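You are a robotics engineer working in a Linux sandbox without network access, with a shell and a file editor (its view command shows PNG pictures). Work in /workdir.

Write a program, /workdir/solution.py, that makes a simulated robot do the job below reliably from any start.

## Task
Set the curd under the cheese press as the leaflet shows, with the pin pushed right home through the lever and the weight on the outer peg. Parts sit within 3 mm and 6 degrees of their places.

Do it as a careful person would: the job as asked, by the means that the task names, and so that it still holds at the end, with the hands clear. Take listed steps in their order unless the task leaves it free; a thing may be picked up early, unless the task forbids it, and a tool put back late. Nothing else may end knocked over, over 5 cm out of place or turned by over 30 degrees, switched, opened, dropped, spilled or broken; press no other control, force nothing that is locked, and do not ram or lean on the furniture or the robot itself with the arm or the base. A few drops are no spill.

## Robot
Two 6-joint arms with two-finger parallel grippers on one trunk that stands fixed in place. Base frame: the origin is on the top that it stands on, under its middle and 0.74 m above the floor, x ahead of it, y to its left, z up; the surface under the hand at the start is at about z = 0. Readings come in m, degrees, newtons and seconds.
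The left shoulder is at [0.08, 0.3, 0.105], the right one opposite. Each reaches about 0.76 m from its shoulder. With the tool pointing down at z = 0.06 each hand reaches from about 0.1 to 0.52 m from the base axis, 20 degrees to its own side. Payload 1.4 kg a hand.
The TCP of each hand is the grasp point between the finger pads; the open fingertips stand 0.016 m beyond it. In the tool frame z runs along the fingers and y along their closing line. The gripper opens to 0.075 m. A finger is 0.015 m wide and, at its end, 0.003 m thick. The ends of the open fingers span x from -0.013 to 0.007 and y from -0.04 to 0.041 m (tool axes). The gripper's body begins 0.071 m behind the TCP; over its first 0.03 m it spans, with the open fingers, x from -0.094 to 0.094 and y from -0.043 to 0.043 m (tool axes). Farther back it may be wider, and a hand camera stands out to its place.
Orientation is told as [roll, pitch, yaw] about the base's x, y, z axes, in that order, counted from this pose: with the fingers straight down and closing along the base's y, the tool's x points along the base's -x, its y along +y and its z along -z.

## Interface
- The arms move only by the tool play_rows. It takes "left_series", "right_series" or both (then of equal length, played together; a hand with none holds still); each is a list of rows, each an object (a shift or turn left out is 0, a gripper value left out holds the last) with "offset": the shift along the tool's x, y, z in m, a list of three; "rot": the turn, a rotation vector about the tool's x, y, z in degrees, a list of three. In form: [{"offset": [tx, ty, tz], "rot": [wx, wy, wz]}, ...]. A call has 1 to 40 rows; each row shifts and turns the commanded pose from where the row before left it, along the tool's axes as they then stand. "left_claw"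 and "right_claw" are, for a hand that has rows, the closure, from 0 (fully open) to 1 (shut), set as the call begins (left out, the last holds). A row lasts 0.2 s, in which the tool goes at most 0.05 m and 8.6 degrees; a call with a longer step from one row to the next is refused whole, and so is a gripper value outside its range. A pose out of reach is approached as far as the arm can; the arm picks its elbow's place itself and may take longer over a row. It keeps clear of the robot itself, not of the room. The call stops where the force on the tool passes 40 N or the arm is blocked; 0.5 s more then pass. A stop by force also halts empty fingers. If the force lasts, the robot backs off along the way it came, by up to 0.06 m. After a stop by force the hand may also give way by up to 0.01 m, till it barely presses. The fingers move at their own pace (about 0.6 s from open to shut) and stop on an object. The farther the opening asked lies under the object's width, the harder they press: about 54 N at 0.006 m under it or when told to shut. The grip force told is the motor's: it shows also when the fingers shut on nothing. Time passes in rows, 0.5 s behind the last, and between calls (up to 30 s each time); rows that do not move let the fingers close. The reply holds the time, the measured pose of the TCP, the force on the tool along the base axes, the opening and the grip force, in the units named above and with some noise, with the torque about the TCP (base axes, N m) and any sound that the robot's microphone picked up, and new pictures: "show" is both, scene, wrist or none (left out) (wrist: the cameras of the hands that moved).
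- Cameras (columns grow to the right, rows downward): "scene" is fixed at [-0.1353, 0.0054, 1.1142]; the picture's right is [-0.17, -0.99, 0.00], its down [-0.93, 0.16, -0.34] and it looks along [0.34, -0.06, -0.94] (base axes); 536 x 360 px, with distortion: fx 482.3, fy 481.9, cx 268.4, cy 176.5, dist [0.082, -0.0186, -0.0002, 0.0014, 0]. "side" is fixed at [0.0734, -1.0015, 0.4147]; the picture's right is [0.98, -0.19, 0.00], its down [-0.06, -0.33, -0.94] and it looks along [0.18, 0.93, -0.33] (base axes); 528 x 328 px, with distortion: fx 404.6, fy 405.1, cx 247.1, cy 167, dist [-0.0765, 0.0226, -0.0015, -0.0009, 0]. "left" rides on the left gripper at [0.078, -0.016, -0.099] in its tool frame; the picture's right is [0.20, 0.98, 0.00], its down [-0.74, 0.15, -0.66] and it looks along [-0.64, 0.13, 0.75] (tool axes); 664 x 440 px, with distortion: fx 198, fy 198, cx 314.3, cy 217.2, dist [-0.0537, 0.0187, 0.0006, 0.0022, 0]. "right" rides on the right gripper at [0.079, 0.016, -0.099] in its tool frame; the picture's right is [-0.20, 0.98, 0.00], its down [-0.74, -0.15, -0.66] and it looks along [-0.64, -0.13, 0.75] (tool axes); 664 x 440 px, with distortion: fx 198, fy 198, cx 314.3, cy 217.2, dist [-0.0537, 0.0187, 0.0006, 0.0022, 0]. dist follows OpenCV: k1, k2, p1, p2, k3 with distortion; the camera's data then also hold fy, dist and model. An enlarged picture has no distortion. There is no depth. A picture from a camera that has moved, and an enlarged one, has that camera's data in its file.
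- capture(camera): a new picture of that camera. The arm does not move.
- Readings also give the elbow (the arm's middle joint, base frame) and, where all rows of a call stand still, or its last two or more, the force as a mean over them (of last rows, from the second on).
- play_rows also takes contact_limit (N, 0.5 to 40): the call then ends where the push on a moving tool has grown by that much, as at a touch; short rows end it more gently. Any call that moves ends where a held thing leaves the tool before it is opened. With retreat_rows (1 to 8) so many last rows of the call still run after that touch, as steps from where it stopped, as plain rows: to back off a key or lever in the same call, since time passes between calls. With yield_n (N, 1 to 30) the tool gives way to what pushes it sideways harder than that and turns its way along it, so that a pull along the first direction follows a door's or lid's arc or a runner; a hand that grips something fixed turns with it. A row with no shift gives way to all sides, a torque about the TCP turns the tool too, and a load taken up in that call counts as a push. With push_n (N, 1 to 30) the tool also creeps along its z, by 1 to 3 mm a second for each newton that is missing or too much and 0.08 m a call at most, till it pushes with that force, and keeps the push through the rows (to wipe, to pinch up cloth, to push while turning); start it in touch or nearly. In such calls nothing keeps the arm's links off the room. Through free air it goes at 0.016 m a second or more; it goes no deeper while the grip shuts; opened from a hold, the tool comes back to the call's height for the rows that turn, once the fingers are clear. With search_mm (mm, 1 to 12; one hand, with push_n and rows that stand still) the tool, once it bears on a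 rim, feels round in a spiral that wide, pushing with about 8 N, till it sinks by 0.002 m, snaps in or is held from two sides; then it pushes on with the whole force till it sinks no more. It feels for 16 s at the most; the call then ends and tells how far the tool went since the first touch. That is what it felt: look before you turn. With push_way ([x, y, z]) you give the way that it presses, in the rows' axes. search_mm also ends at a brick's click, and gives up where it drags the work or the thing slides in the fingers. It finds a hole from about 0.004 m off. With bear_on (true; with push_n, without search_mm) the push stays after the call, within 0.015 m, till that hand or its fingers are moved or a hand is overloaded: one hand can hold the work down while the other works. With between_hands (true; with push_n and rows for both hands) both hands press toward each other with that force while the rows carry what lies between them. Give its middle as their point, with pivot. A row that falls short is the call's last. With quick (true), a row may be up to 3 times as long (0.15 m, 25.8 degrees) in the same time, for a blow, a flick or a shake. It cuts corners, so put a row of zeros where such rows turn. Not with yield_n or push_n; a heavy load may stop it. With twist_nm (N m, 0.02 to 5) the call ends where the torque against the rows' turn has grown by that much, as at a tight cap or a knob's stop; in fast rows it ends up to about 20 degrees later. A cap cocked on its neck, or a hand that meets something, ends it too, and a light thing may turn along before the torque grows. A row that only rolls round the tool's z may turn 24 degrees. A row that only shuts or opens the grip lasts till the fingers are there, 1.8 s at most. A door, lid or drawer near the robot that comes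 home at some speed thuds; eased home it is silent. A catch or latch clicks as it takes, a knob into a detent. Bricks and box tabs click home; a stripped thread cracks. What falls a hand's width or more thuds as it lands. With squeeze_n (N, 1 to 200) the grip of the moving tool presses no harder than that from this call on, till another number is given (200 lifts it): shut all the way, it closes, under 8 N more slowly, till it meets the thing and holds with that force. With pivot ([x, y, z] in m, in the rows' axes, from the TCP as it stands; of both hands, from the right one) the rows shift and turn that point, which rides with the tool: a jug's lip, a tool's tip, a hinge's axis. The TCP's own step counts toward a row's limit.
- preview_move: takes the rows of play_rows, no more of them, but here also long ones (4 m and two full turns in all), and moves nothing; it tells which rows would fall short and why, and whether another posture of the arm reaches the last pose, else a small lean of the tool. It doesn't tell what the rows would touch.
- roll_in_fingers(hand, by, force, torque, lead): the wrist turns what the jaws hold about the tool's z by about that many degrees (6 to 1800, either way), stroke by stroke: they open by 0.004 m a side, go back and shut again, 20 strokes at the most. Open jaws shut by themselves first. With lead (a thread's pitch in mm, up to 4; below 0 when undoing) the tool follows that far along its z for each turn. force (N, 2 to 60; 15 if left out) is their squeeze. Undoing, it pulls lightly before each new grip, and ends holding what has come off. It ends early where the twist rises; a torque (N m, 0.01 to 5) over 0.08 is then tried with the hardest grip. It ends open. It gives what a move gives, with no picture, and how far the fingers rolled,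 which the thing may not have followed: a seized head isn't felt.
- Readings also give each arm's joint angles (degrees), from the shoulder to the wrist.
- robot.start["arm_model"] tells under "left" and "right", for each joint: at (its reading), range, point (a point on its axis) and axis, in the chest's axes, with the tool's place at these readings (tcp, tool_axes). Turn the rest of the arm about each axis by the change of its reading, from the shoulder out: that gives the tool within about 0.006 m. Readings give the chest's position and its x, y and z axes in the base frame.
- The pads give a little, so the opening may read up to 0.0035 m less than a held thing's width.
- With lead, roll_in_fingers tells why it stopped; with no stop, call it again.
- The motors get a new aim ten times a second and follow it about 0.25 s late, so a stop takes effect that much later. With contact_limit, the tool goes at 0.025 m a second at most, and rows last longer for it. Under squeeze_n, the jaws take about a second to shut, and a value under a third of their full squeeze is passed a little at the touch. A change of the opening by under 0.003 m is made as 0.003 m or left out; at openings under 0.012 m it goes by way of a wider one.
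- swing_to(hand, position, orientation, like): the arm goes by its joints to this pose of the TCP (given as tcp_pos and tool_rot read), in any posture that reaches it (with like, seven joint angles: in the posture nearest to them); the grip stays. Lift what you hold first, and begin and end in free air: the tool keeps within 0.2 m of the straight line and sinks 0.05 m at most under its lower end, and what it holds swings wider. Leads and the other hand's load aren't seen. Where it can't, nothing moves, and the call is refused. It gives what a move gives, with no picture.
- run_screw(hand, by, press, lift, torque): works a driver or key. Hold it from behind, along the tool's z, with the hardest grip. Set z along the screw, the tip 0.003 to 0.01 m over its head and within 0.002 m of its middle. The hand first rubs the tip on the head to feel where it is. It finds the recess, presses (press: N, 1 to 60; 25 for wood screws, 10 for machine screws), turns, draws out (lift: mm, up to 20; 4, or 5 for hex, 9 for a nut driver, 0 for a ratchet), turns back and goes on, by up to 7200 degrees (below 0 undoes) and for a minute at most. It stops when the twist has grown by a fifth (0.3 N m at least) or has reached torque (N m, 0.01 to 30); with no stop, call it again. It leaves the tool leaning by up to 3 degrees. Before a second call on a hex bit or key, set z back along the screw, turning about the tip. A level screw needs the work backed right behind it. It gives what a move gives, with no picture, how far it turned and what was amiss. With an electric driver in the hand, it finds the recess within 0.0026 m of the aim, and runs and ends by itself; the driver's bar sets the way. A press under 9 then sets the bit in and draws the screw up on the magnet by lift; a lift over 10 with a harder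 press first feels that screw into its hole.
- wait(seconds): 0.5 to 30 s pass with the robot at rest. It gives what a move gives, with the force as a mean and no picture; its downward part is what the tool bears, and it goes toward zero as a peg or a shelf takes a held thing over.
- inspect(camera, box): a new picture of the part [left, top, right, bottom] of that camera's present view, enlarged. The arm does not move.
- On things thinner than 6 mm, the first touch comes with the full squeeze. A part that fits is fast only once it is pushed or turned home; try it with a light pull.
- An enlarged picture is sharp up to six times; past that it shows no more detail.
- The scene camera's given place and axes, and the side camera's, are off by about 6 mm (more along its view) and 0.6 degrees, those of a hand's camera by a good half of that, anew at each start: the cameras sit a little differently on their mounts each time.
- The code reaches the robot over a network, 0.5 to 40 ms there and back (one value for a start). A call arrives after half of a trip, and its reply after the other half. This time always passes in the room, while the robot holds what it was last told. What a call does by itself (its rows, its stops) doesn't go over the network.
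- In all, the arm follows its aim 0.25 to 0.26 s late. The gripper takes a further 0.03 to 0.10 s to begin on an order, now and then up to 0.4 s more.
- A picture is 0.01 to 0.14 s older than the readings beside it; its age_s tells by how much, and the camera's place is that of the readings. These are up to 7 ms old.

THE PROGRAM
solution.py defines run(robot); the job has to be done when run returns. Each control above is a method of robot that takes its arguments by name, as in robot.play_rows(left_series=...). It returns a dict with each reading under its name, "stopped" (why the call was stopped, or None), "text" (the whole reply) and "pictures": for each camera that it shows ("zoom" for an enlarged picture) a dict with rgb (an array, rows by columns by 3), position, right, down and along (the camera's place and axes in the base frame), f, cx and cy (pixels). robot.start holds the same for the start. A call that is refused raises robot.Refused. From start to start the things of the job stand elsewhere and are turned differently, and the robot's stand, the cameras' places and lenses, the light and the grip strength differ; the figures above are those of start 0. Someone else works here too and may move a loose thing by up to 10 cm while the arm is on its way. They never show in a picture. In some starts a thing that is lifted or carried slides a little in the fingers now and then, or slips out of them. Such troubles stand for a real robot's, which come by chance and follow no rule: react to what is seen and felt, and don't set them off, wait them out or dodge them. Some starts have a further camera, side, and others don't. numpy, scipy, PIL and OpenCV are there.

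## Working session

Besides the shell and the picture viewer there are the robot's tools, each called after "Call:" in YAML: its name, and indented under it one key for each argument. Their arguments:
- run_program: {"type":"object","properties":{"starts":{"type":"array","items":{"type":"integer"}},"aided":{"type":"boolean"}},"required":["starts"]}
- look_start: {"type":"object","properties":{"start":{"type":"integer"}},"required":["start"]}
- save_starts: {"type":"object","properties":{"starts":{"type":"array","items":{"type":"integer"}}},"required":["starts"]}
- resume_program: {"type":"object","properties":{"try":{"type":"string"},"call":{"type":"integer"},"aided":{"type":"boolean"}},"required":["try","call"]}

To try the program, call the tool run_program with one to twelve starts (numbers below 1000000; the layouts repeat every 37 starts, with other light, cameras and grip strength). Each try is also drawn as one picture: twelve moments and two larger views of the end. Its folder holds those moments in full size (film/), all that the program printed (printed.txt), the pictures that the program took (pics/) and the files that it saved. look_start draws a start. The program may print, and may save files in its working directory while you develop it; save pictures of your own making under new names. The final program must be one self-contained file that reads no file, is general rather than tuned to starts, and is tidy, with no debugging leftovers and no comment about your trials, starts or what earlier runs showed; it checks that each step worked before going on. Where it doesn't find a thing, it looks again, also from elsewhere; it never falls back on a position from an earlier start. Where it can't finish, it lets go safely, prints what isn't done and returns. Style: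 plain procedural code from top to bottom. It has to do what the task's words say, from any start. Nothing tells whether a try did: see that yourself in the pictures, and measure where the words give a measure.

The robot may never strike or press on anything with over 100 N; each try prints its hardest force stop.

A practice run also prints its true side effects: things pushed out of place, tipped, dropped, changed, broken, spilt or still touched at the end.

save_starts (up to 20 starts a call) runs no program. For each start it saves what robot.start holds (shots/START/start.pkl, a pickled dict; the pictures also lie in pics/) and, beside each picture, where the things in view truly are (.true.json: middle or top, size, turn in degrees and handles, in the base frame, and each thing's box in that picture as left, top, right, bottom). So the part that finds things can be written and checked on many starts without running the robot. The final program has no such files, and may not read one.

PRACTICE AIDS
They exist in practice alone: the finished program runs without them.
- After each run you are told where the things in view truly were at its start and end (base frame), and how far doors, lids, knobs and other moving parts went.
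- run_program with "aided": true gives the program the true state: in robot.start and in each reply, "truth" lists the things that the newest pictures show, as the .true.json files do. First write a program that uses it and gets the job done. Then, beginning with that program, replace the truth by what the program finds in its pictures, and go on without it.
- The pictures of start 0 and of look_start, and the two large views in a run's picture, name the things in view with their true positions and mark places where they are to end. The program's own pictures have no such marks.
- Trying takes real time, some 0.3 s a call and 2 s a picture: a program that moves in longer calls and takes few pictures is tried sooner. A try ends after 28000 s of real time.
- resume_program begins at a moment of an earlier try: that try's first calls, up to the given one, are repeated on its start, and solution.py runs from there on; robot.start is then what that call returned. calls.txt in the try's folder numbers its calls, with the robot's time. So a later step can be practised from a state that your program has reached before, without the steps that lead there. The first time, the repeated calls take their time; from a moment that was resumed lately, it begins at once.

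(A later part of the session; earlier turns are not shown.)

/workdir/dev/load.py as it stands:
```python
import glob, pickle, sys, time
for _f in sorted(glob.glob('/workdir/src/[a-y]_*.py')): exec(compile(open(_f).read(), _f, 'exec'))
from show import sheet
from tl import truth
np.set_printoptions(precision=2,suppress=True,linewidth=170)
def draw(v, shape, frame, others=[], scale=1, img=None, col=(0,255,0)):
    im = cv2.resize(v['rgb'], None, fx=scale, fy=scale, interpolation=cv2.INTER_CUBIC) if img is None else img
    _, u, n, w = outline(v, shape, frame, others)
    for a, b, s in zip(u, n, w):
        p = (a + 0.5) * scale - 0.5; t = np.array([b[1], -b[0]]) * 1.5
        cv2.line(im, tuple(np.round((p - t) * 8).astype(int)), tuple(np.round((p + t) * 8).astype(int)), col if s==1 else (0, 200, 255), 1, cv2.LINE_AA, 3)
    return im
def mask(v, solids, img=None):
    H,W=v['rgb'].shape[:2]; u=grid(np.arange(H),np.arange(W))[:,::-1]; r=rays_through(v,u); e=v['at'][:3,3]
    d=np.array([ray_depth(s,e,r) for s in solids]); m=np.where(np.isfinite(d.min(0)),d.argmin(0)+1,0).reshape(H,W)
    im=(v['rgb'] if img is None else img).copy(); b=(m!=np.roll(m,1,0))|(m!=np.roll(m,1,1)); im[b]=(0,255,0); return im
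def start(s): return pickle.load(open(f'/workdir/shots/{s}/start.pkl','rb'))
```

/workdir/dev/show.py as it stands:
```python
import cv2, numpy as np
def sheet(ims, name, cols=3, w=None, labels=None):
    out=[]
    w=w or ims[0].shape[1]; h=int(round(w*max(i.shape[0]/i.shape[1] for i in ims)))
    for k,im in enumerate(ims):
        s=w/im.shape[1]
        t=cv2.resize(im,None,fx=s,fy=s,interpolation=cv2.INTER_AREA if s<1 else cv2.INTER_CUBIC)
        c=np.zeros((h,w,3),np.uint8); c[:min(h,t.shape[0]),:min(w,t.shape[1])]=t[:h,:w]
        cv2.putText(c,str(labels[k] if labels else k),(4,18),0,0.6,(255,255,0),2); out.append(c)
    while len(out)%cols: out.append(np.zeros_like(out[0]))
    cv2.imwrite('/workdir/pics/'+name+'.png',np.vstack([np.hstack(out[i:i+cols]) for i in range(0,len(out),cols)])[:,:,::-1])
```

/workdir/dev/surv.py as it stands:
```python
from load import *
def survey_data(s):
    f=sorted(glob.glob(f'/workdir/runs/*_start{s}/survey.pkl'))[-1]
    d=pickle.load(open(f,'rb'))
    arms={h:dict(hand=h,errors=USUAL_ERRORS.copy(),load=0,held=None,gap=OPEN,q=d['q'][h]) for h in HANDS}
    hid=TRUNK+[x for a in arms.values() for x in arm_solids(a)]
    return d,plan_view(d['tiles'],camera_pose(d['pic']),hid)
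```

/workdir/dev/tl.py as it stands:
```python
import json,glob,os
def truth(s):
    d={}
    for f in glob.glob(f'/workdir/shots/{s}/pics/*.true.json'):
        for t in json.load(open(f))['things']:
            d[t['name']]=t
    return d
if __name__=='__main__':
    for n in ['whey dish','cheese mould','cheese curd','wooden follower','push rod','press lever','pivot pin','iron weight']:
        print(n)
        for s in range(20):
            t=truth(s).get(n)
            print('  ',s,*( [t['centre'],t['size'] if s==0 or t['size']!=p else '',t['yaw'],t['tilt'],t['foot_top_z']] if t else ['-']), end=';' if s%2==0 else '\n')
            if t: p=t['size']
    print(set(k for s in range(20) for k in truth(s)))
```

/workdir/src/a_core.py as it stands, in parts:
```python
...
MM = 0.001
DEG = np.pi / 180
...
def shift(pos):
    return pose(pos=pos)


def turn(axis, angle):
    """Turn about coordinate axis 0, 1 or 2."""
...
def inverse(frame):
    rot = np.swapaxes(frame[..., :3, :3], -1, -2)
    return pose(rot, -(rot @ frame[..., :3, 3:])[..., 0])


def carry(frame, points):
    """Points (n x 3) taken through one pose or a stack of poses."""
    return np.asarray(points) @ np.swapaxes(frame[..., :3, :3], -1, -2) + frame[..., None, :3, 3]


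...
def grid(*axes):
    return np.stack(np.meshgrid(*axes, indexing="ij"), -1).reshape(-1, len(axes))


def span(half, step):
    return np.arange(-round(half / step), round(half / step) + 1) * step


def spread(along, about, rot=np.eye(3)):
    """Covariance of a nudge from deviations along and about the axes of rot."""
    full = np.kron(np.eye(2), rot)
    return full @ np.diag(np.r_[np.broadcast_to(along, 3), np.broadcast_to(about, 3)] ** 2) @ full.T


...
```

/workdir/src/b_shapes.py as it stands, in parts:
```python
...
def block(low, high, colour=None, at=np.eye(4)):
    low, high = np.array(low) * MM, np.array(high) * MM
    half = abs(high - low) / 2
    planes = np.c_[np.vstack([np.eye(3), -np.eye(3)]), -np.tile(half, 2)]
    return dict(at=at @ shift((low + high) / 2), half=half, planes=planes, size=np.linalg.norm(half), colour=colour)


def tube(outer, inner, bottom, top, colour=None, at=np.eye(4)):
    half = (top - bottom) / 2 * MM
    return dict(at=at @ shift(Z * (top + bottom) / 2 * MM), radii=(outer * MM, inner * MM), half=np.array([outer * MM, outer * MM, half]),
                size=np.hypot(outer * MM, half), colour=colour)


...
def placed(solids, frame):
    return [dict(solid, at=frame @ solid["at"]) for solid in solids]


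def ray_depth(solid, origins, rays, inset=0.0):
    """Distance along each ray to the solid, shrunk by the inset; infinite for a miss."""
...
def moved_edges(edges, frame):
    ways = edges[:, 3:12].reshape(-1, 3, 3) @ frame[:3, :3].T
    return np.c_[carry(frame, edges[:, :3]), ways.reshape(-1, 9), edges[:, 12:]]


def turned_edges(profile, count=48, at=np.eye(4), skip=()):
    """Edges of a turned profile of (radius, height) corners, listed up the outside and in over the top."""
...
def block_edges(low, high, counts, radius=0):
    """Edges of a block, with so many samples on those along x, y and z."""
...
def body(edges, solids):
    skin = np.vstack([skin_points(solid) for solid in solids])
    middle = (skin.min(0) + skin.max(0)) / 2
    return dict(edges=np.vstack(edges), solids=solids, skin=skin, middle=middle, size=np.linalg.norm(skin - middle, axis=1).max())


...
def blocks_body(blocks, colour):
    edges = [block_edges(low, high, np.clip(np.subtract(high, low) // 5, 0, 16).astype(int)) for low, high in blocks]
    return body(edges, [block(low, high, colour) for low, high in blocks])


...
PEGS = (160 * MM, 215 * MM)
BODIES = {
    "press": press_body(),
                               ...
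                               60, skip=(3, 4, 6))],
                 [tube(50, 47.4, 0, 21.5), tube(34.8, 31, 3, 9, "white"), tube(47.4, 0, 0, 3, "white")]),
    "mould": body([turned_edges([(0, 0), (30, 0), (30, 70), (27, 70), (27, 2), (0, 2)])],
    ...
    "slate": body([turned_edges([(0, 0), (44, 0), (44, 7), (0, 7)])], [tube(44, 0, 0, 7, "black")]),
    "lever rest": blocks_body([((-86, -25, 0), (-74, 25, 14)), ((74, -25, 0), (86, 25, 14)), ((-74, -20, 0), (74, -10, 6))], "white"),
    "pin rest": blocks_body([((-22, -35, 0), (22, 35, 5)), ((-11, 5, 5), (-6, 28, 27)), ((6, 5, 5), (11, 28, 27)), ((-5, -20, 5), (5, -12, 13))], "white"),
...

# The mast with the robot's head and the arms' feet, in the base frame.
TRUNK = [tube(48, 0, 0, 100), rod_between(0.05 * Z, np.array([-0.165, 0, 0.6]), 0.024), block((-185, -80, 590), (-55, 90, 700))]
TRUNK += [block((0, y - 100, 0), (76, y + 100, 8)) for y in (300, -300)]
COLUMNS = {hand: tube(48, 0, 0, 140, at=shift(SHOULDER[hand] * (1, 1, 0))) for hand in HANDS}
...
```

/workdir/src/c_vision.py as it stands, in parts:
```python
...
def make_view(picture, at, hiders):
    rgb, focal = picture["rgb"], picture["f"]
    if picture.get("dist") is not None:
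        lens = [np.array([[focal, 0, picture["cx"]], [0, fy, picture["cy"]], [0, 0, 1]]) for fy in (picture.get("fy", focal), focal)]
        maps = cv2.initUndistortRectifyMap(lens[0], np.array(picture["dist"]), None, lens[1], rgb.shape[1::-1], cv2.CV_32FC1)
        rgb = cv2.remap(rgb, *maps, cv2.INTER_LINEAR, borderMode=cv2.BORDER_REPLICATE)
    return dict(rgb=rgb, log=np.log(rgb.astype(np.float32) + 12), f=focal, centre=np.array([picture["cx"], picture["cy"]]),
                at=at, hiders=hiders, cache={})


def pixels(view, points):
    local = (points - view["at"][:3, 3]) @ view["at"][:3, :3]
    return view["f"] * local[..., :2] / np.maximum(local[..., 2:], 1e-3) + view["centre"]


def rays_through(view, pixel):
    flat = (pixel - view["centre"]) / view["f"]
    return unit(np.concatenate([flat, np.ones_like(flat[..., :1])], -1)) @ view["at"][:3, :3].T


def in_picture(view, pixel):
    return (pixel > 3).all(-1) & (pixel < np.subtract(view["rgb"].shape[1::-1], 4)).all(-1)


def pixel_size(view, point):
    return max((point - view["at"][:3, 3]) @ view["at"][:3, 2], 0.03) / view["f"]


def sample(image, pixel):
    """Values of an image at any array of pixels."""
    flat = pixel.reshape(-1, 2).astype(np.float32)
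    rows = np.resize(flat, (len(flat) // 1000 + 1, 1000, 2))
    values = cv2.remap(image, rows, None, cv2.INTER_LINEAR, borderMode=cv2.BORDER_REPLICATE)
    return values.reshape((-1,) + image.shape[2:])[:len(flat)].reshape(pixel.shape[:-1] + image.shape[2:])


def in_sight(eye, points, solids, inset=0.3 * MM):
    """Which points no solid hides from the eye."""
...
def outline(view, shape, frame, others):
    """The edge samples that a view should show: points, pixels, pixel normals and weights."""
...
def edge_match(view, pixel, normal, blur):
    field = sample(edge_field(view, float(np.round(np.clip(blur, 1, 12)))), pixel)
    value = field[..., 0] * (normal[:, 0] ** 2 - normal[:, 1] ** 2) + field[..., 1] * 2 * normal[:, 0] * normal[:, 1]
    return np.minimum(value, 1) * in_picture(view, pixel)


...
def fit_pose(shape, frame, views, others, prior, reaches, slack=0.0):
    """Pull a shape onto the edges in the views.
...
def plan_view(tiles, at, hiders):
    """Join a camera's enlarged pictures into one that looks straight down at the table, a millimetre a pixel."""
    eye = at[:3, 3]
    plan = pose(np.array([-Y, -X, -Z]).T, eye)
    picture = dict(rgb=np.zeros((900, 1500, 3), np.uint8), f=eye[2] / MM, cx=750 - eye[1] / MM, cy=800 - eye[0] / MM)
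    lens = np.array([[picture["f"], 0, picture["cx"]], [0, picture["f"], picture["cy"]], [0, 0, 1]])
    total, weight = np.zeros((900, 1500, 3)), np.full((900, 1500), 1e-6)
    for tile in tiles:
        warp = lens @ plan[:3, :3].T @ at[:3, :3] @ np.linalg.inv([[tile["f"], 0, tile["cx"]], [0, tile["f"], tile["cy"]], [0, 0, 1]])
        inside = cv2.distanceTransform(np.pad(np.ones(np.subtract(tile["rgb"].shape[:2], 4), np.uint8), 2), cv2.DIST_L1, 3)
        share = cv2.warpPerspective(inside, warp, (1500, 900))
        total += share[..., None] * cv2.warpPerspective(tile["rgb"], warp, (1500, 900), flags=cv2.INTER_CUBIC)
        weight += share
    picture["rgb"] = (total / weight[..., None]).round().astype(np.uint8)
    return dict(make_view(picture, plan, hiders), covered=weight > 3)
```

View /workdir/pics/a.png

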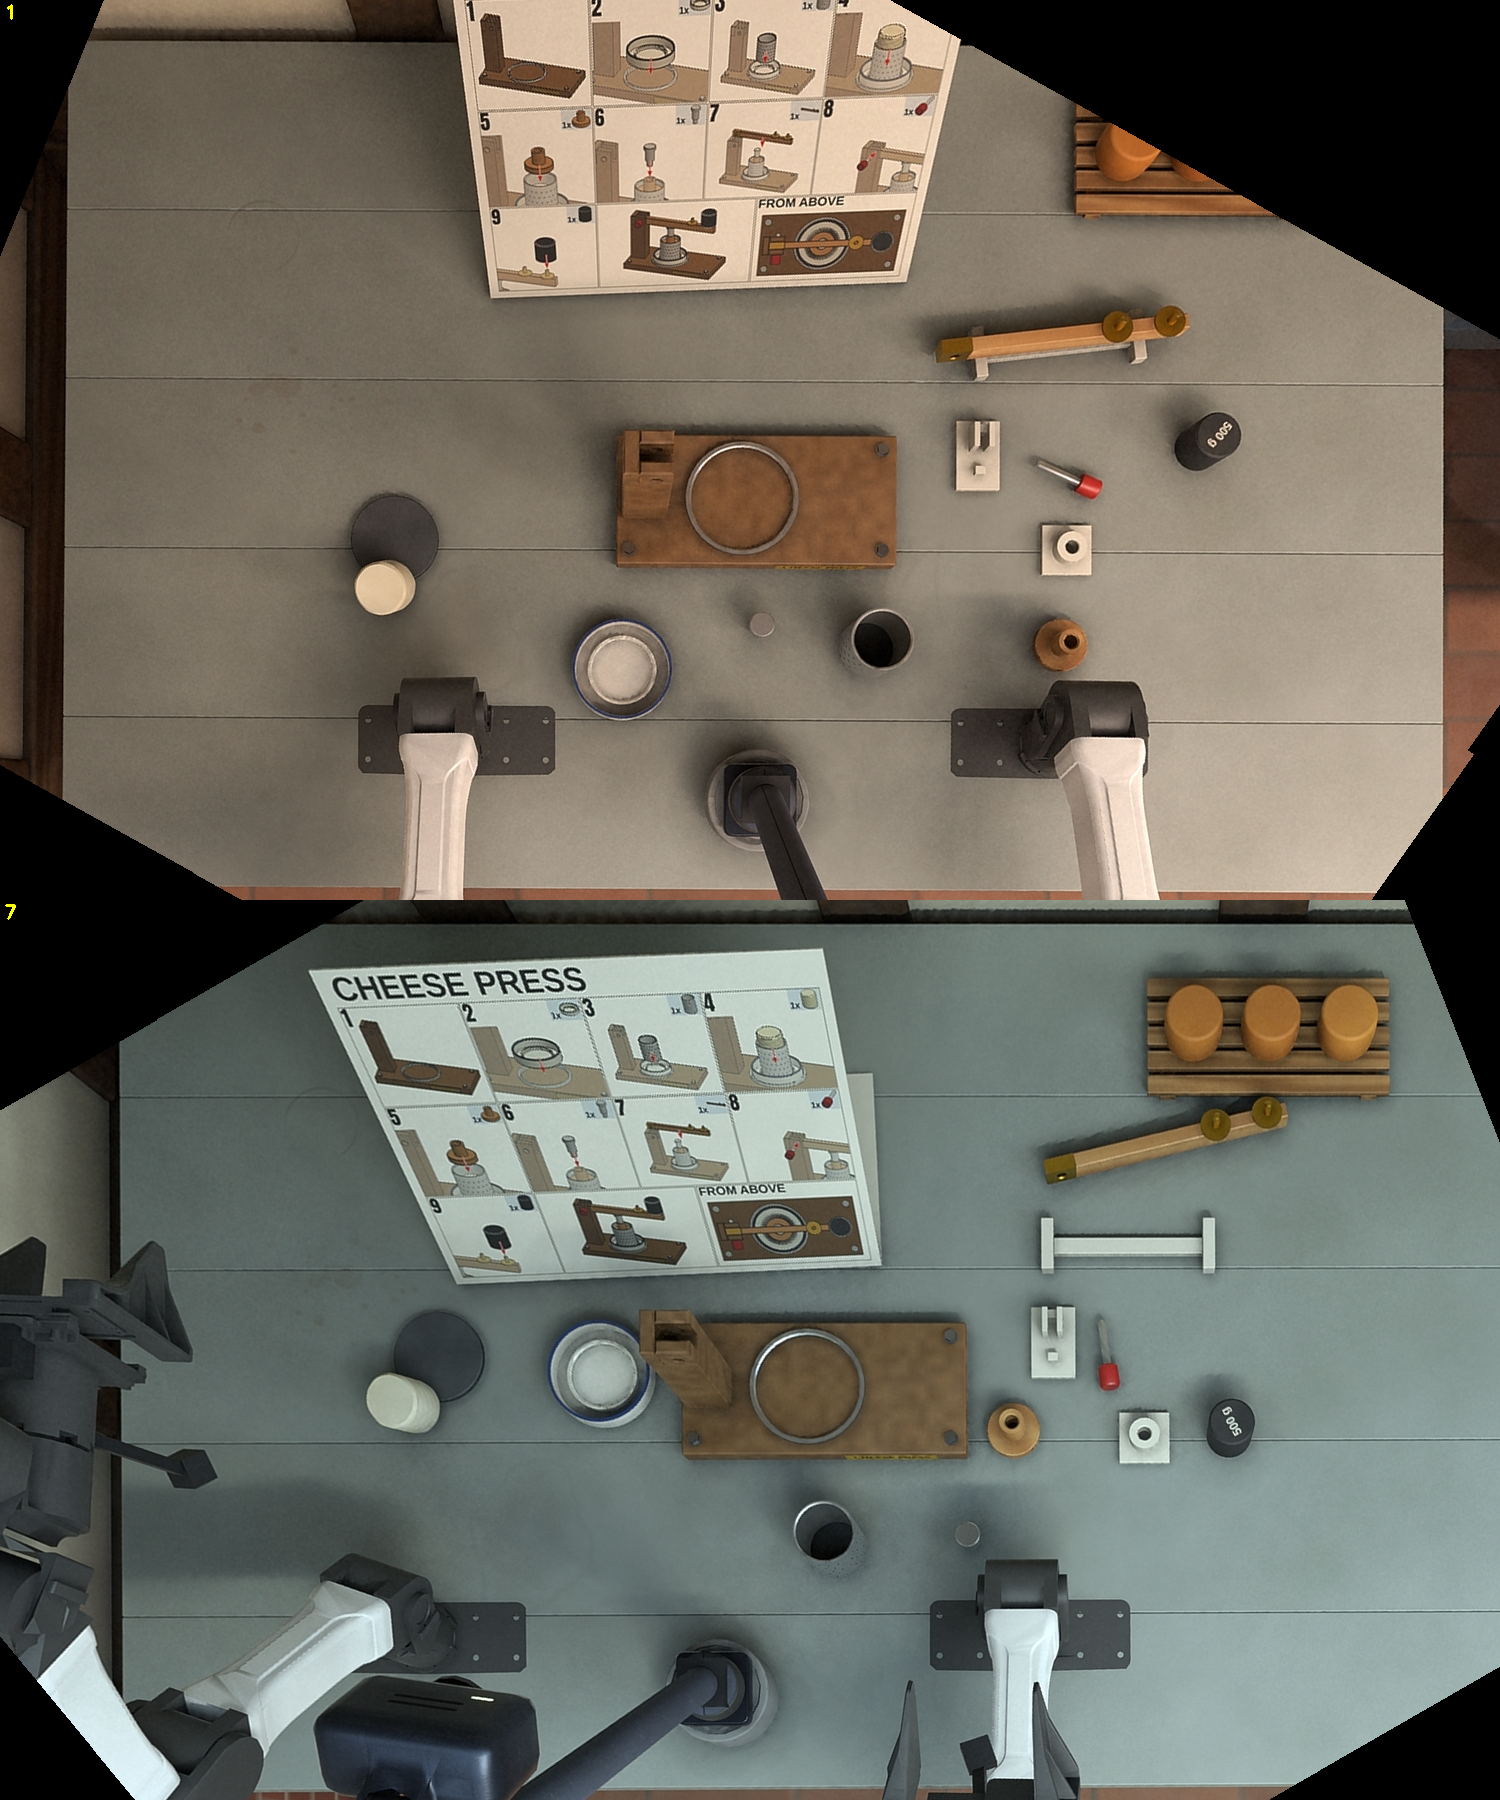

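```bash
cd /workdir; python - <<'E'
s=open('src/b_shapes.py').read()
a=s.index('    "lever rest":'); b=s.index('}\n\n# The mast')
s=s[:a]+'''    "lever rest": blocks_body([((-86, -25, 0), (-74, 25, 14)), ((74, -25, 0), (86, 25, 14)), ((-74, -9, 0), (74, 9, 6))], "white"),
    "pin rest": blocks_body([((-22, -35, 0), (22, 35, 5)), ((-11, 5, 5), (-6, 28, 27)), ((6, 5, 5), (11, 28, 27)), ((-5, -20, 5), (5, -12, 13))], "white"),
    "rod rest": body([block_edges((-25, -25, 0), (25, 25, 5), (10, 10, 0)), turned_edges([(0, 5), (14, 5), (14, 20), (6.5, 20), (6.5, 5)], 32)],
                     [block((-25, -25, 0), (25, 25, 5), "white"), tube(14, 6.5, 5, 20, "white")]),
    "cheeses": body([block_edges((-120, -57, 0), (120, 57, 14), (20, 10, 0))]
                    + [turned_edges([(0, 14), (28, 14), (28, 54), (0, 54)], 32, shift(x * MM * X)) for x in (-75, 0, 75)],
                    [block((-120, -57, 0), (120, 57, 14))] + [tube(28, 0, 14, 54, "orange", shift(x * MM * X)) for x in (-75, 0, 75)]),
    "leaflet": body([moved_edges(block_edges((-210, 0, 0), (210, 1, 305), (40, 0, 30)), LEAFLET_LEAN)],
                    [block((-210, 0, 0), (210, 2, 305), None, LEAFLET_LEAN), block((-209, -0.2, 1), (209, 1, 9), "white", LEAFLET_LEAN),
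                     block((-205, 10, 0), (205, 190, 3)), block((-205, 110, 0), (205, 190, 180))]),
'''+s[b:]
s=s.replace('''BODIES = {''','''LEAFLET_LEAN = turn(0, -30 * DEG)
BODIES = {''')
open('src/b_shapes.py','w').write(s)
s=open('src/c_vision.py').read()
s=s.replace('''    return (pixel > 3).all(-1) & (pixel < np.subtract(view["rgb"].shape[1::-1], 4)).all(-1)
''','''    return sample(view["covered"], pixel) > 0.5
''')
s=s.replace('''    return dict(rgb=rgb, log=np.log(rgb.astype(np.float32) + 12), f=focal, centre=np.array([picture["cx"], picture["cy"]]),
                at=at, hiders=hiders, cache={})''','''    return dict(rgb=rgb, log=np.log(rgb.astype(np.float32) + 12), f=focal, centre=np.array([picture["cx"], picture["cy"]]),
                covered=np.pad(np.ones(np.subtract(rgb.shape[:2], 6), np.float32), 3), at=at, hiders=hiders, cache={})''')
s=s.replace('''covered=weight > 3)''','''covered=np.pad(weight[1:-1, 1:-1] > 3, 1).astype(np.float32))''')
s=s.replace('''    flat = pixel.reshape(-1, 2).astype(np.float32)
''','''    flat = pixel.reshape(-1, 2).clip(-1, 4000).astype(np.float32)
''')
open('src/c_vision.py','w').write(s)
E
cd dev; cat >> surv.py <<'E'
TN={'dish':'whey dish','mould':'cheese mould','curd':'cheese curd','follower':'wooden follower','rod':'push rod','lever':'press lever','pin':'pivot pin','weight':'iron weight','slate':'curd slate','lever rest':'lever rest','pin rest':'pin rest','rod rest':'rod rest','leaflet':'leaflet','cheeses':'ripening slats'}
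def true_pose(s,n):
    t=truth(s).get(TN[n])
    if t is None: return None
    R=turn(2,t['yaw']*DEG)
    if n=='pin': R=R@turn(0,-98*DEG)
    T=R.copy(); m=BODIES[n]['middle']
    if n=='cheeses': m=np.array([0,0,0.007])
    if n=='leaflet': m=np.array([0,0.0965,0.133])
    T[:3,3]=np.array(t['centre'])-R[:3,:3]@m
    return T
E
cat > t_col.py <<'E'
from surv import *
import collections
def scan0(view,shape,seed,shifts,blur):
    P,u,n,w=outline(view,shape,seed,[])
    if len(P)<8: return np.zeros(len(shifts))
    return (edge_match(view,pixels(view,P+shifts[:,None]),n,blur)*w).sum(1)/w.sum()
C=collections.defaultdict(list); ims=[]
for s in range(10):
    d,v=survey_data(s); out=[]
    g=np.pad(grid(np.arange(0.1,0.5,0.02),np.arange(-0.5,0.5,0.02)),((0,0),(0,1))); u=pixels(v,g); u=u[in_picture(v,u)]
    tone=np.median(sample(v['log'],u),0); img=v['rgb'].copy()
    for n in TN:
        T=true_pose(s,n)
        if T is None: continue
        sh=np.pad(grid(span(0.024,0.002),span(0.024,0.002)),((0,0),(0,1)))
        sc=scan0(v,BODIES[n],T,sh,2); T1=shift(sh[sc.argmax()])@T
        T2,told,share=fit_pose(BODIES[n],T1,[v],[],(T1,spread((0.005,0.005,0.001),3*DEG)),[3*MM,2*MM,MM])
        out.append(f'{n[:7]} {sc.max():.2f}/{share:.2f}')
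        draw(v,BODIES[n],T2,img=img)
        c=pixels(v,carry(T2,BODIES[n]['middle'][None]))[0]; r=BODIES[n]['size']*1300
        u=c+grid(span(r,2),span(r,2)); u=u[in_picture(v,u)]; rays=rays_through(v,u); sol=placed(BODIES[n]['solids'],T2)
        dd=np.array([ray_depth(x,v['at'][:3,3],rays,0.5*MM) for x in sol]); hit=np.isfinite(dd.min(0))
        L=sample(cv2.GaussianBlur(v['log'],(0,0),1),u)-tone; F=np.c_[L.mean(1),L[:,0]-L[:,1],L[:,1]-L[:,2]]
        for k,x in enumerate(sol):
            m=hit&(dd.argmin(0)==k)
            if m.sum()>5 and x['colour'] and share>0.45: C[n,x['colour']].append((s,F[m]))
    print(s,np.exp(tone).round()-12,' '.join(out))
    if s in(3,): ims.append(img[:750,150:1400])
for k,l in C.items():
    M=np.array([np.median(np.vstack([f for s2,f in l if s2==s]),0) for s in set(s for s,_ in l)]); A=np.vstack([f for _,f in l])
    print(k,'med range',M.min(0),M.max(0),'p10/90',np.percentile(A,10,axis=0),np.percentile(A,90,axis=0))
sheet(ims,'a',cols=1)
E
python t_col.py
```

```text
0 [111. 101.  85.] dish 0.96/0.77 mould 0.78/0.83 curd 0.92/0.91 followe 0.93/0.67 rod 0.53/0.76 lever 0.71/0.63 pin 0.45/0.61 weight 0.96/0.85 slate 0.72/0.73 lever r 0.27/0.43 pin res 0.71/0.61 rod res 0.80/0.72 leaflet 0.95/0.82 cheeses 0.90/0.54
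1 [124. 111.  97.] dish 0.97/0.60 mould 0.77/0.53 curd 0.77/0.38 followe 0.91/0.71 rod 0.64/0.79 lever 0.65/0.58 pin 0.62/0.41 weight 0.98/0.77 slate 0.54/0.64 lever r 0.23/0.55 pin res 0.67/0.56 rod res 0.79/0.84 leaflet 0.93/0.87 cheeses 0.89/0.59
2 [110. 108.  96.] dish 0.98/0.57 mould 0.78/0.71 curd 0.95/0.82 followe 0.95/0.74 rod 0.77/0.56 lever 0.73/0.68 pin 0.61/0.64 weight 0.95/0.85 slate 0.95/0.82 lever r 0.81/0.80 pin res 0.63/0.76 rod res 0.82/0.89 leaflet 0.77/0.75 cheeses 0.84/0.72
3 [123. 115.  98.] dish 0.96/0.85 mould 0.74/0.77 curd 0.94/0.79 followe 1.00/0.75 rod 0.48/0.52 lever 0.62/0.38 pin 0.49/0.43 weight 0.96/0.83 slate 0.97/0.93 lever r 0.70/0.65 pin res 0.70/0.67 rod res 0.83/0.73 leaflet 0.97/0.89 cheeses 0.90/0.58
4 [137. 124. 108.] dish 0.98/0.58 mould 0.87/0.84 curd 0.95/0.84 followe 0.95/0.74 rod 0.44/0.60 lever 0.72/0.63 pin 0.49/0.71 weight 0.98/0.84 slate 0.93/0.73 lever r 0.41/0.66 pin res 0.59/0.74 rod res 0.81/0.88 leaflet 1.00/0.96 cheeses 0.94/0.52
5 [114. 106.  91.] dish 0.97/0.81 mould 0.74/0.81 curd 0.92/0.84 followe 0.99/0.76 rod 0.43/0.75 lever 0.71/0.65 pin 0.20/0.20 weight 0.97/0.92 slate 0.99/0.95 lever r 0.36/0.61 pin res 0.71/0.64 rod res 0.81/0.70 leaflet 1.00/1.00 cheeses 0.89/0.61
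6 [141. 131. 112.] dish 0.99/0.95 mould 0.84/0.84 curd 0.92/0.90 followe 0.92/0.73 rod 0.54/0.84 lever 0.75/0.76 pin 0.58/0.65 weight 0.92/0.84 slate 0.83/0.61 lever r 0.44/0.62 pin res 0.56/0.81 rod res 0.86/0.82 leaflet 0.89/0.68 cheeses 0.95/0.71
7 [ 99. 111. 107.] dish 0.89/0.83 mould 0.73/0.77 curd 0.68/0.35 followe 0.95/0.78 rod 0.67/0.76 lever 0.74/0.69 pin 0.66/0.89 weight 0.94/0.89 slate 0.74/0.77 lever r 0.85/0.75 pin res 0.68/0.59 rod res 0.83/0.75 leaflet 0.86/0.83 cheeses 0.89/0.72
8 [109.  98.  85.] dish 0.97/0.89 mould 0.71/0.75 curd 0.94/0.87 followe 0.95/0.75 rod 0.38/0.50 lever 0.66/0.61 pin 0.59/0.63 weight 0.96/0.87 slate 0.95/0.84 lever r 0.39/0.45 pin res 0.66/0.55 rod res 0.84/0.89 leaflet 0.95/1.00 cheeses 0.87/0.49
9 [104.  96.  82.] dish 0.94/0.76 mould 0.77/0.92 curd 0.00/0.00 followe 0.97/0.80 rod 0.39/0.68 lever 0.72/0.59 pin 0.60/0.37 weight 0.98/0.83 slate 0.97/0.97 lever r 0.83/0.57 pin res 0.70/0.68 rod res 0.84/0.74 cheeses 0.81/0.48
('dish', 'white') med range [ 0.04  0.   -0.  ] [0.27 0.03 0.01] p10/90 [-0.52 -0.   -0.02] [0.42 0.03 0.02]
('mould', 'steel') med range [-0.52 -0.03 -0.03] [-0.15  0.    0.01] p10/90 [-0.96 -0.04 -0.04] [-0.05  0.02  0.02]
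('mould', 'black') med range [-2.12 -0.02 -0.07] [-1.32  0.05 -0.01] p10/90 [-2.13 -0.05 -0.08] [-1.19  0.06  0.01]
('curd', 'cream') med range [0.36 0.02 0.05] [0.51 0.04 0.07] p10/90 [0.22 0.02 0.05] [0.51 0.05 0.09]
('follower', 'beech') med range [-0.33  0.26  0.28] [0.13 0.31 0.37] p10/90 [-0.55  0.24  0.25] [0.14 0.33 0.39]
('rod', 'steel') med range [-0.18 -0.01 -0.06] [0.52 0.04 0.04] p10/90 [-0.15 -0.01 -0.04] [0.22 0.04 0.02]
('lever', 'brass') med range [-0.71  0.28  0.95] [-0.51  0.32  1.07] p10/90 [-0.78  0.18  0.46] [-0.38  0.34  1.16]
('lever', 'beech') med range [-0.1   0.26  0.33] [0.12 0.3  0.38] p10/90 [-0.21  0.23  0.29] [0.18 0.32 0.41]
('pin', 'red') med range [-0.56  0.9   0.02] [-0.28  1.08  0.05] p10/90 [-0.7   0.66 -0.02] [-0.13  1.12  0.07]
('weight', 'black') med range [-0.73  0.   -0.04] [-0.39  0.02 -0.01] p10/90 [-0.98 -0.   -0.05] [-0.17  0.03  0.02]
('slate', 'black') med range [-0.68 -0.03 -0.07] [-0.47  0.02  0.04] p10/90 [-0.67 -0.04 -0.07] [-0.4   0.01  0.  ]
('pin rest', 'white') med range [0.37 0.01 0.  ] [0.48 0.03 0.02] p10/90 [-0.06  0.    0.  ] [0.56 0.04 0.04]
('rod rest', 'white') med range [ 0.29 -0.    0.  ] [0.54 0.03 0.02] p10/90 [-0.06 -0.    0.  ] [0.61 0.04 0.04]
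('leaflet', 'white') med range [0.33 0.   0.  ] [0.52 0.03 0.02] p10/90 [ 0.3  -0.   -0.01] [0.5  0.03 0.02]
('cheeses', 'orange') med range [-0.25  0.43  0.58] [-0.11  0.46  0.63] p10/90 [-0.63  0.4   0.51] [-0.01  0.49  0.66]
('lever rest', 'white') med range [-0.57  0.01  0.01] [0.56 0.24 0.33] p10/90 [-0.58  0.01  0.01] [0.55 0.28 0.38]
```

View /workdir/pics/a.png

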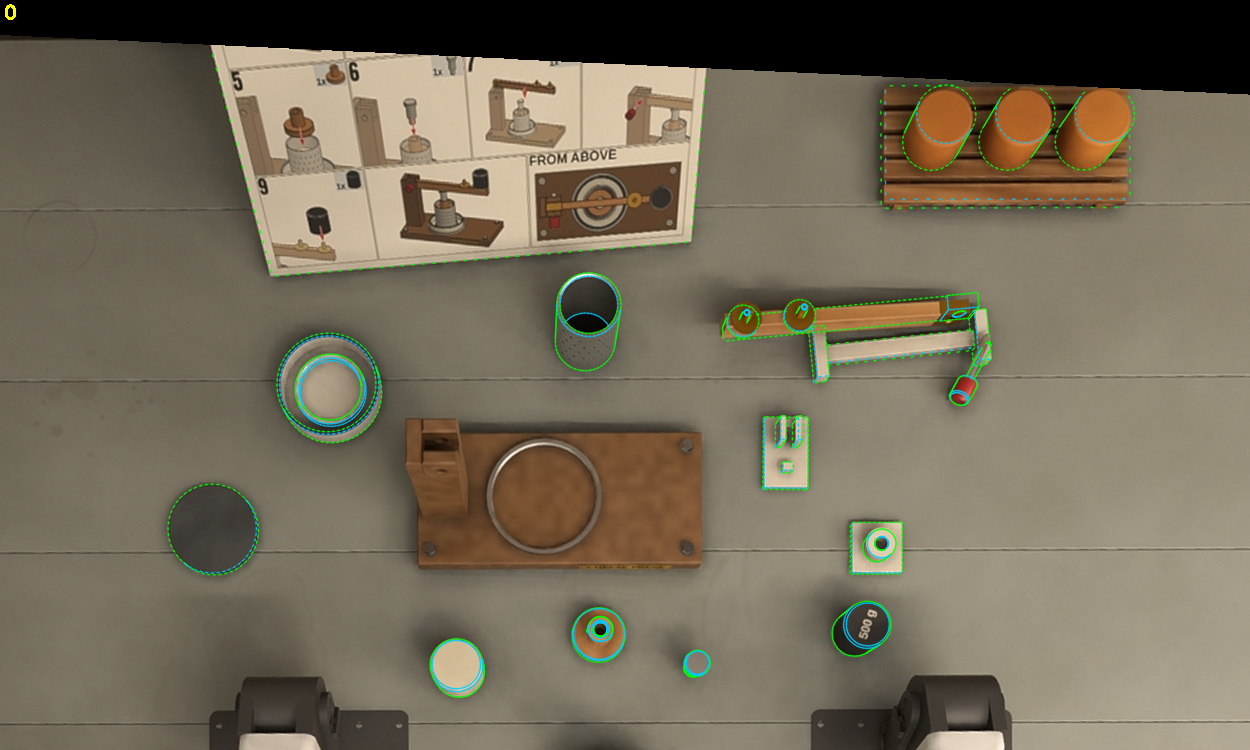

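```bash
cd /workdir; sed -i 's/"beech"/"wood"/g' src/b_shapes.py; cat > src/f_search.py <<'E'
# ---------------------------------------------------------------- finding things in a view

# Ranges of brightness, red over green and green over blue, as logarithms relative to the bare table.
COLOURS = {"wood": ((-1.6, 0.14, 0.14), (0.6, 0.42, 0.5)), "brass": ((-1.5, 0.05, 0.45), (0.8, 0.5, 1.8)),
           "orange": ((-1, 0.35, 0.42), (0.4, 0.6, 0.8)), "red": ((-1.5, 0.5, -0.25), (0.4, 2, 0.3)),
           "cream": ((0.05, -0.01, 0.035), (1.2, 0.1, 0.15)), "white": ((0.1, -0.05, -0.05), (1.2, 0.08, 0.08)),
           "steel": ((-2.5, -0.1, -0.12), (1.2, 0.12, 0.1)), "black": ((-3, -0.12, -0.14), (-0.25, 0.12, 0.08))}
ANY_WAY, FACING = np.arange(0, 360, 20) * DEG, np.arange(-110, -69, 20) * DEG
HALF_WAY = ANY_WAY[:9]


def lying(name, rot=np.eye(4), lift=0.0, spins=(0,)):
    """Poses of a thing, turned so and resting at that height, with its first solid over the origin."""
    key = (rot @ BODIES[name]["solids"][0]["at"])[:3, 3]
    rest = shift((-key[0], -key[1], lift - carry(rot, BODIES[name]["skin"])[:, 2].min())) @ rot
    return [turn(2, spin) @ rest for spin in spins]


USUAL_LIES = {name: lying(name) for name in ("dish", "mould", "follower", "rod", "weight", "slate")}
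USUAL_LIES.update({name: lying(name, spins=FACING) for name in ("press", "leaflet", "cheeses")})
USUAL_LIES.update({name: lying(name, spins=HALF_WAY) for name in ("lever rest", "rod rest")})
USUAL_LIES["pin rest"] = lying("pin rest", spins=ANY_WAY)
USUAL_LIES["curd"] = lying("curd") + lying("curd", lift=7 * MM) + lying("curd", turn(1, 13 * DEG), spins=ANY_WAY[::3])
USUAL_LIES["pin"] = lying("pin", turn(1, 96 * DEG), spins=ANY_WAY)
USUAL_LIES["lever"] = sum([lying("lever", turn(1, tilt * DEG), lift * MM, ANY_WAY) for tilt, lift in ((0, 0), (0, 14), (-5, 0), (5, 0))], [])


def set_tone(view, others):
    """Take the bare table's colour as the view's reference."""
    height, width = view["rgb"].shape[:2]
    pixel = grid(np.linspace(5, width - 5, 30), np.linspace(5, height - 5, 20))
    eye, rays = view["at"][:3, 3], rays_through(view, pixel)
    points = eye - rays * eye[2] / np.minimum(rays[:, 2:], -1e-3)
    bare = in_picture(view, pixel) & (abs(points[:, :2] - (0.3, 0)) < (0.4, 0.65)).all(1) & in_sight(eye, points, others + view["hiders"])
    tone = cv2.GaussianBlur(view["log"], (0, 0), 1.2) - np.median(sample(view["log"], pixel[bare] if bare.sum() > 10 else pixel), axis=0)
    view["tone"] = np.dstack([tone.mean(2), -np.diff(tone, axis=2)])


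def colour_mask(view, colour):
    if colour not in view["cache"]:
        view["cache"][colour] = cv2.inRange(view["tone"], *COLOURS[colour]).astype(np.float32) / 255
    return view["cache"][colour]


def colour_match(view, shape, frame, others):
    """The share of a shape's visible surface that has its colours, and the share of it that is visible."""
    eye, corners = view["at"][:3, 3], pixels(view, carry(frame, shape["skin"]))
    pixel = grid(*np.linspace(corners.min(0), corners.max(0), 36).T)
    rays = rays_through(view, pixel)
    depths = np.array([ray_depth(solid, eye, rays, 0.5 * MM) for solid in placed(shape["solids"], frame)])
    hit = np.isfinite(depths.min(0))
    pixel, nearest = pixel[hit], depths.argmin(0)[hit]
    shown = in_picture(view, pixel) & in_sight(eye, eye + rays[hit] * (depths.min(0)[hit, None] - 2 * MM), others + view["hiders"])
    right = [sample(colour_mask(view, solid["colour"]), pixel[shown & (nearest == k)])
             for k, solid in enumerate(shape["solids"]) if solid["colour"]]
    right = np.concatenate(right)
    return right.sum() / max(len(right), 1), shown.sum() / max(len(shown), 1)


def scan(view, shape, seed, frames, others, blur):
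    """How well the shape's edges match the view at each of the poses near the seed."""
    points, _, normal, weight = outline(view, shape, seed, others)
    if len(points) < 8:
        return np.zeros(len(frames))
    few = np.linspace(0, len(points) - 1, min(len(points), 70)).round().astype(int)
    pixel = pixels(view, carry(frames @ inverse(seed), points[few]))
    return edge_match(view, pixel, normal[few], blur / pixel_size(view, points.mean(0))) @ weight[few] / max(weight[few].sum(), 20)


def spun(shape, seed, places, step, half_turn):
    """The seed pose moved to each of the places, and spun a little about its first solid."""
    key = (seed @ shape["solids"][0]["at"])[:3, 3] * (1, 1, 0)
    reach = np.linalg.norm((carry(seed, shape["skin"]) - key)[:, :2], axis=1).max()
    spins = turn(2, span(half_turn, 1.5 * step / reach)) @ shift(-key) @ seed
    return (shift(np.pad(places, ((0, 0), (0, 1))))[:, None] @ spins).reshape(-1, 4, 4)


def candidates(view, name, lies, places, others, step):
    """The best-matching poses, spread over the places, where the thing's colour shows."""
    shape, eye = BODIES[name], view["at"][:3, 3]
    key_solid = shape["solids"][0]
    mask = cv2.blur(colour_mask(view, key_solid["colour"]), (9, 9))
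    found, free = [], {}
    for lie in lies:
        height = round((lie @ key_solid["at"])[2, 3], 3)
        if height not in free:
            keys = np.pad(places, ((0, 0), (0, 1)), constant_values=height)
            keys = keys[(sample(mask, pixels(view, keys)) > 0.4) & in_picture(view, pixels(view, keys))]
            free[height] = keys[in_sight(eye, keys, others + view["hiders"], -2 * MM)][:, :2]
        patches, member = np.unique(free[height] // (0.2 * eye[2]), axis=0, return_inverse=True)
        for patch in range(len(patches)):
            here = free[height][member.ravel() == patch]
            seed = shift(np.r_[here.mean(0), 0]) @ lie
            frames = spun(shape, seed, here, step, 9 * DEG * (len(lies) > 1))
            scores = scan(view, shape, seed, frames, others, 0.7 * step)
            found.append((scores.max(), frames[scores.argmax()]))
    return [frame for _, frame in sorted(found, key=lambda item: -item[0])]


def merit(view, name, frame, others, share):
    """How sure it is that the thing lies so, from 0 to 1."""
    shape = BODIES[name]
    colours, shown = colour_match(view, shape, frame, others)
    edges = scan(view, shape, frame, frame[None], others, MM)[0]
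    return (share + max(edges, 0)) / 2 * min(1, 0.2 + 1.3 * colours) * min(1, shown / 0.4)


def search(view, name, lies, places, others, step):
    """The likeliest pose of a thing that lies in one of these ways at one of the places, and its merit."""
    shape, best = BODIES[name], (0, None)
    for frame in candidates(view, name, lies, places, others, step)[:8]:
        key = (frame @ shape["solids"][0]["at"])[:2, 3]
        frames = spun(shape, frame, key + grid(span(step, step / 3), span(step, step / 3)), step / 3, 2 * DEG)
        frame = frames[scan(view, shape, frame, frames, others, step / 4).argmax()]
        prior = frame, spread((5 * MM, 5 * MM, 1.5 * MM), np.array([2, 2, 5]) * DEG)
        frame, _, share = fit_pose(shape, frame, [view], others, prior, (2 * MM, 1.5 * MM, MM))
        best = max(best, (merit(view, name, frame, others, share), frame), key=lambda item: item[0])
    return best


E
cd dev; cat > t_search.py <<'E'
from surv import *
ORDER=['press','leaflet','cheeses','dish','curd','lever','follower','pin','slate','weight','mould','pin rest','rod rest','lever rest','rod']
for s in map(int,sys.argv[1:]):
    d,v=survey_data(s); set_tone(v,[]); others=[]; img=v['rgb'].copy(); out=[]; errs=[]
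    for n in ORDER:
        t0=time.time(); step={'press':0.008,'leaflet':0.008,'cheeses':0.008,'rod':0.003}.get(n,0.004)
        places=grid(np.arange(0,0.7,step),np.arange(-0.68,0.68,step))
        m,T=search(v,n,USUAL_LIES[n],places,others,step)
        e=''
        if T is not None:
            draw(v,BODIES[n],T,others,img=img)
            if m>0.3: others=others+placed(BODIES[n]['solids'],T)
            G=true_pose(s,n) if n in TN else None
            if G is not None: e='%.0f'%(1000*np.linalg.norm(carry(T,BODIES[n]['middle'][None])-carry(G,BODIES[n]['middle'][None])))
        out.append(f'{n[:7]} {m:.2f} e{e} {time.time()-t0:.0f}s;')
    print(s,*out,flush=True)
    cv2.imwrite(f'/workdir/pics/s{s}.png',img[50:850,100:1450,::-1])
E
python t_search.py 0 1 2 3 4 > /tmp/o1 & python t_search.py 5 6 7 8 9 > /tmp/o2; wait; cat /tmp/o1 /tmp/o2
```

```text
Traceback (most recent call last):
  File "/workdir/dev/t_search.py", line 8, in <module>
    m,T=search(v,n,USUAL_LIES[n],places,others,step)
        ~~~~~~^^^^^^^^^^^^^^^^^^^^^^^^^^^^^^^^^^^^^^
  File "/workdir/src/f_search.py", line 111, in search
    for frame in candidates(view, name, lies, places, others, step)[:8]:
                 ~~~~~~~~~~^^^^^^^^^^^^^^^^^^^^^^^^^^^^^^^^^^^^^^^^
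  File "/workdir/src/f_search.py", line 82, in candidates
    mask = cv2.blur(colour_mask(view, key_solid["colour"]), (9, 9))
                    ~~~~~~~~~~~^^^^^^^^^^^^^^^^^^^^^^^^^^^
  File "/workdir/src/f_search.py", line 41, in colour_mask
    view["cache"][colour] = cv2.inRange(view["tone"], *COLOURS[colour]).astype(np.float32) / 255
                                                       ~~~~~~~^^^^^^^^
KeyError: None
Traceback (most recent call last):
  File "/workdir/dev/t_search.py", line 8, in <module>
    m,T=search(v,n,USUAL_LIES[n],places,others,step)
        ~~~~~~^^^^^^^^^^^^^^^^^^^^^^^^^^^^^^^^^^^^^^
  File "/workdir/src/f_search.py", line 111, in search
    for frame in candidates(view, name, lies, places, others, step)[:8]:
                 ~~~~~~~~~~^^^^^^^^^^^^^^^^^^^^^^^^^^^^^^^^^^^^^^^^
  File "/workdir/src/f_search.py", line 82, in candidates
    mask = cv2.blur(colour_mask(view, key_solid["colour"]), (9, 9))
                    ~~~~~~~~~~~^^^^^^^^^^^^^^^^^^^^^^^^^^^
  File "/workdir/src/f_search.py", line 41, in colour_mask
    view["cache"][colour] = cv2.inRange(view["tone"], *COLOURS[colour]).astype(np.float32) / 255
                                                       ~~~~~~~^^^^^^^^
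KeyError: None
```

```bash
cd /workdir; python - <<'E'
s=open('src/b_shapes.py').read()
s=s.replace('''[block((-120, -57, 0), (120, 57, 14))] + [tube(28, 0, 14, 54, "orange", shift(x * MM * X)) for x in (-75, 0, 75)])''','''[tube(28, 0, 14, 54, "orange", shift(x * MM * X)) for x in (0, -75, 75)] + [block((-120, -57, 0), (120, 57, 14))])''')
s=s.replace('''[block((-210, 0, 0), (210, 2, 305), None, LEAFLET_LEAN), block((-209, -0.2, 1), (209, 1, 9), "white", LEAFLET_LEAN),''','''[block((-209, -0.2, 1), (209, 2, 11), "white", LEAFLET_LEAN), block((-210, 0, 0), (210, 2, 305), None, LEAFLET_LEAN),''')
s=s.replace('''[tube(50, 47.4, 0, 21.5), tube(34.8, 31, 3, 9, "white"), tube(47.4, 0, 0, 3, "white")]''','''[tube(47.4, 0, 0, 3, "grey"), tube(50, 47.4, 0, 21.5), tube(34.8, 31, 3, 9, "grey")]''')
s=s.replace('"steel"','"grey"')
open('src/b_shapes.py','w').write(s)
s=open('src/f_search.py').read()
s=s.replace('"steel"','"grey"').replace('HALF_WAY = ANY_WAY[:9]\n','')
s=s.replace('''USUAL_LIES.update({name: lying(name, spins=HALF_WAY) for name in ("lever rest", "rod rest")})
USUAL_LIES["pin rest"] = lying("pin rest", spins=ANY_WAY)
''','''USUAL_LIES.update({name: lying(name, spins=ANY_WAY) for name in ("lever rest", "pin rest")})
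USUAL_LIES["rod rest"] = lying("rod rest", spins=ANY_WAY[:5])
''')
open('src/f_search.py','w').write(s)
E
cd dev; sed -i "s/'leaflet':0.008,//" t_search.py; export OMP_NUM_THREADS=1 OPENBLAS_NUM_THREADS=1; python t_search.py 0 1 2 3 4 > /tmp/o1 & python t_search.py 5 6 7 8 9 > /tmp/o2; wait; cat /tmp/o1 /tmp/o2
```

```text
0 press 0.93 e 1s; leaflet 0.91 e15 4s; cheeses 0.69 e18 0s; dish 0.82 e15 1s; curd 0.91 e14 0s; lever 0.79 e18 2s; followe 0.77 e17 0s; pin 0.57 e16 0s; slate 0.86 e14 0s; weight 0.88 e16 0s; mould 0.75 e15 1s; pin res 0.65 e15 3s; rod res 0.77 e16 1s; lever r 0.21 e119 8s; rod 0.61 e14 1s;
1 press 0.68 e 1s; leaflet 0.77 e10 3s; cheeses 0.21 e74 0s; dish 0.78 e5 1s; curd 0.84 e9 0s; lever 0.78 e9 2s; followe 0.79 e4 0s; pin 0.61 e5 0s; slate 0.84 e8 0s; weight 0.87 e8 0s; mould 0.64 e4 1s; pin res 0.59 e7 3s; rod res 0.82 e6 1s; lever r 0.27 e274 7s; rod 0.53 e121 1s;
2 press 0.89 e 1s; leaflet 0.77 e14 5s; cheeses 0.82 e18 0s; dish 0.87 e21 1s; curd 0.87 e22 0s; lever 0.70 e17 1s; followe 0.83 e20 0s; pin 0.66 e18 0s; slate 0.82 e23 0s; weight 0.88 e18 0s; mould 0.67 e20 1s; pin res 0.71 e18 4s; rod res 0.78 e19 1s; lever r 0.82 e18 14s; rod 0.60 e19 1s;
3 press 0.93 e 1s; leaflet 0.95 e11 5s; cheeses 0.68 e11 0s; dish 0.83 e9 1s; curd 0.85 e10 0s; lever 0.71 e9 2s; followe 0.86 e10 0s; pin 0.67 e14 0s; slate 0.92 e10 0s; weight 0.87 e10 0s; mould 0.69 e9 1s; pin res 0.68 e11 4s; rod res 0.76 e10 1s; lever r 0.72 e10 11s; rod 0.47 e11 1s;
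4 press 0.90 e 1s; leaflet 1.00 e4 4s; cheeses 0.69 e5 0s; dish 0.94 e3 1s; curd 0.89 e4 0s; lever 0.75 e6 2s; followe 0.82 e3 0s; pin 0.68 e3 0s; slate 0.79 e3 0s; weight 0.89 e3 0s; mould 0.83 e3 1s; pin res 0.61 e3 4s; rod res 0.18 e193 1s; lever r 0.38 e219 11s; rod 0.50 e4 1s;
5 press 0.89 e 1s; leaflet 1.00 e10 4s; cheeses 0.67 e11 0s; dish 0.84 e7 1s; curd 0.88 e6 0s; lever 0.73 e12 2s; followe 0.86 e7 0s; pin 0.77 e9 0s; slate 0.94 e6 0s; weight 0.93 e9 0s; mould 0.71 e6 1s; pin res 0.62 e8 4s; rod res 0.76 e9 1s; lever r 0.38 e547 11s; rod 0.60 e9 1s;
6 press 0.91 e 1s; leaflet 0.79 e8 5s; cheeses 0.81 e8 0s; dish 0.94 e10 1s; curd 0.90 e12 0s; lever 0.83 e10 1s; followe 0.81 e9 0s; pin 0.59 e9 0s; slate 0.65 e13 0s; weight 0.86 e9 0s; mould 0.82 e10 1s; pin res 0.71 e9 4s; rod res 0.22 e32 1s; lever r 0.30 e243 12s; rod 0.69 e9 1s;
7 press 0.90 e 1s; leaflet 0.85 e24 6s; cheeses 0.74 e25 0s; dish 0.85 e26 1s; curd 0.83 e27 0s; lever 0.76 e26 2s; followe 0.84 e22 0s; pin 0.76 e23 0s; slate 0.85 e27 0s; weight 0.90 e22 0s; mould 0.70 e22 1s; pin res 0.68 e23 4s; rod res 0.78 e22 1s; lever r 0.82 e24 13s; rod 0.65 e22 1s;
8 press 0.82 e 1s; leaflet 1.00 e2 5s; cheeses 0.64 e13 0s; dish 0.89 e3 1s; curd 0.84 e3 0s; lever 0.74 e10 2s; followe 0.80 e11 0s; pin 0.65 e7 0s; slate 0.85 e3 0s; weight 0.89 e9 0s; mould 0.66 e2 1s; pin res 0.62 e9 5s; rod res 0.84 e10 1s; lever r 0.38 e273 13s; rod 0.48 e373 1s;
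9 press 0.76 e 1s; leaflet 0.82 e 5s; cheeses 0.58 e25 0s; dish 0.70 e17 1s; curd 0.30 e919 0s; lever 0.61 e31 2s; followe 0.87 e13 0s; pin 0.54 e50 0s; slate 0.95 e17 0s; weight 0.89 e18 0s; mould 0.51 e14 1s; pin res 0.69 e18 5s; rod res 0.79 e17 2s; lever r 0.76 e18 13s; rod 0.36 e164 1s;
```

```bash
cd /workdir/dev; python - <<'E'
from load import *
sheet([cv2.imread(f'/workdir/pics/s{s}.png')[200:760,100:1250,::-1] for s in (1,8,9,4)],'a',cols=2,w=950,labels=[1,8,9,4])
E
```

```text
(no output)
```

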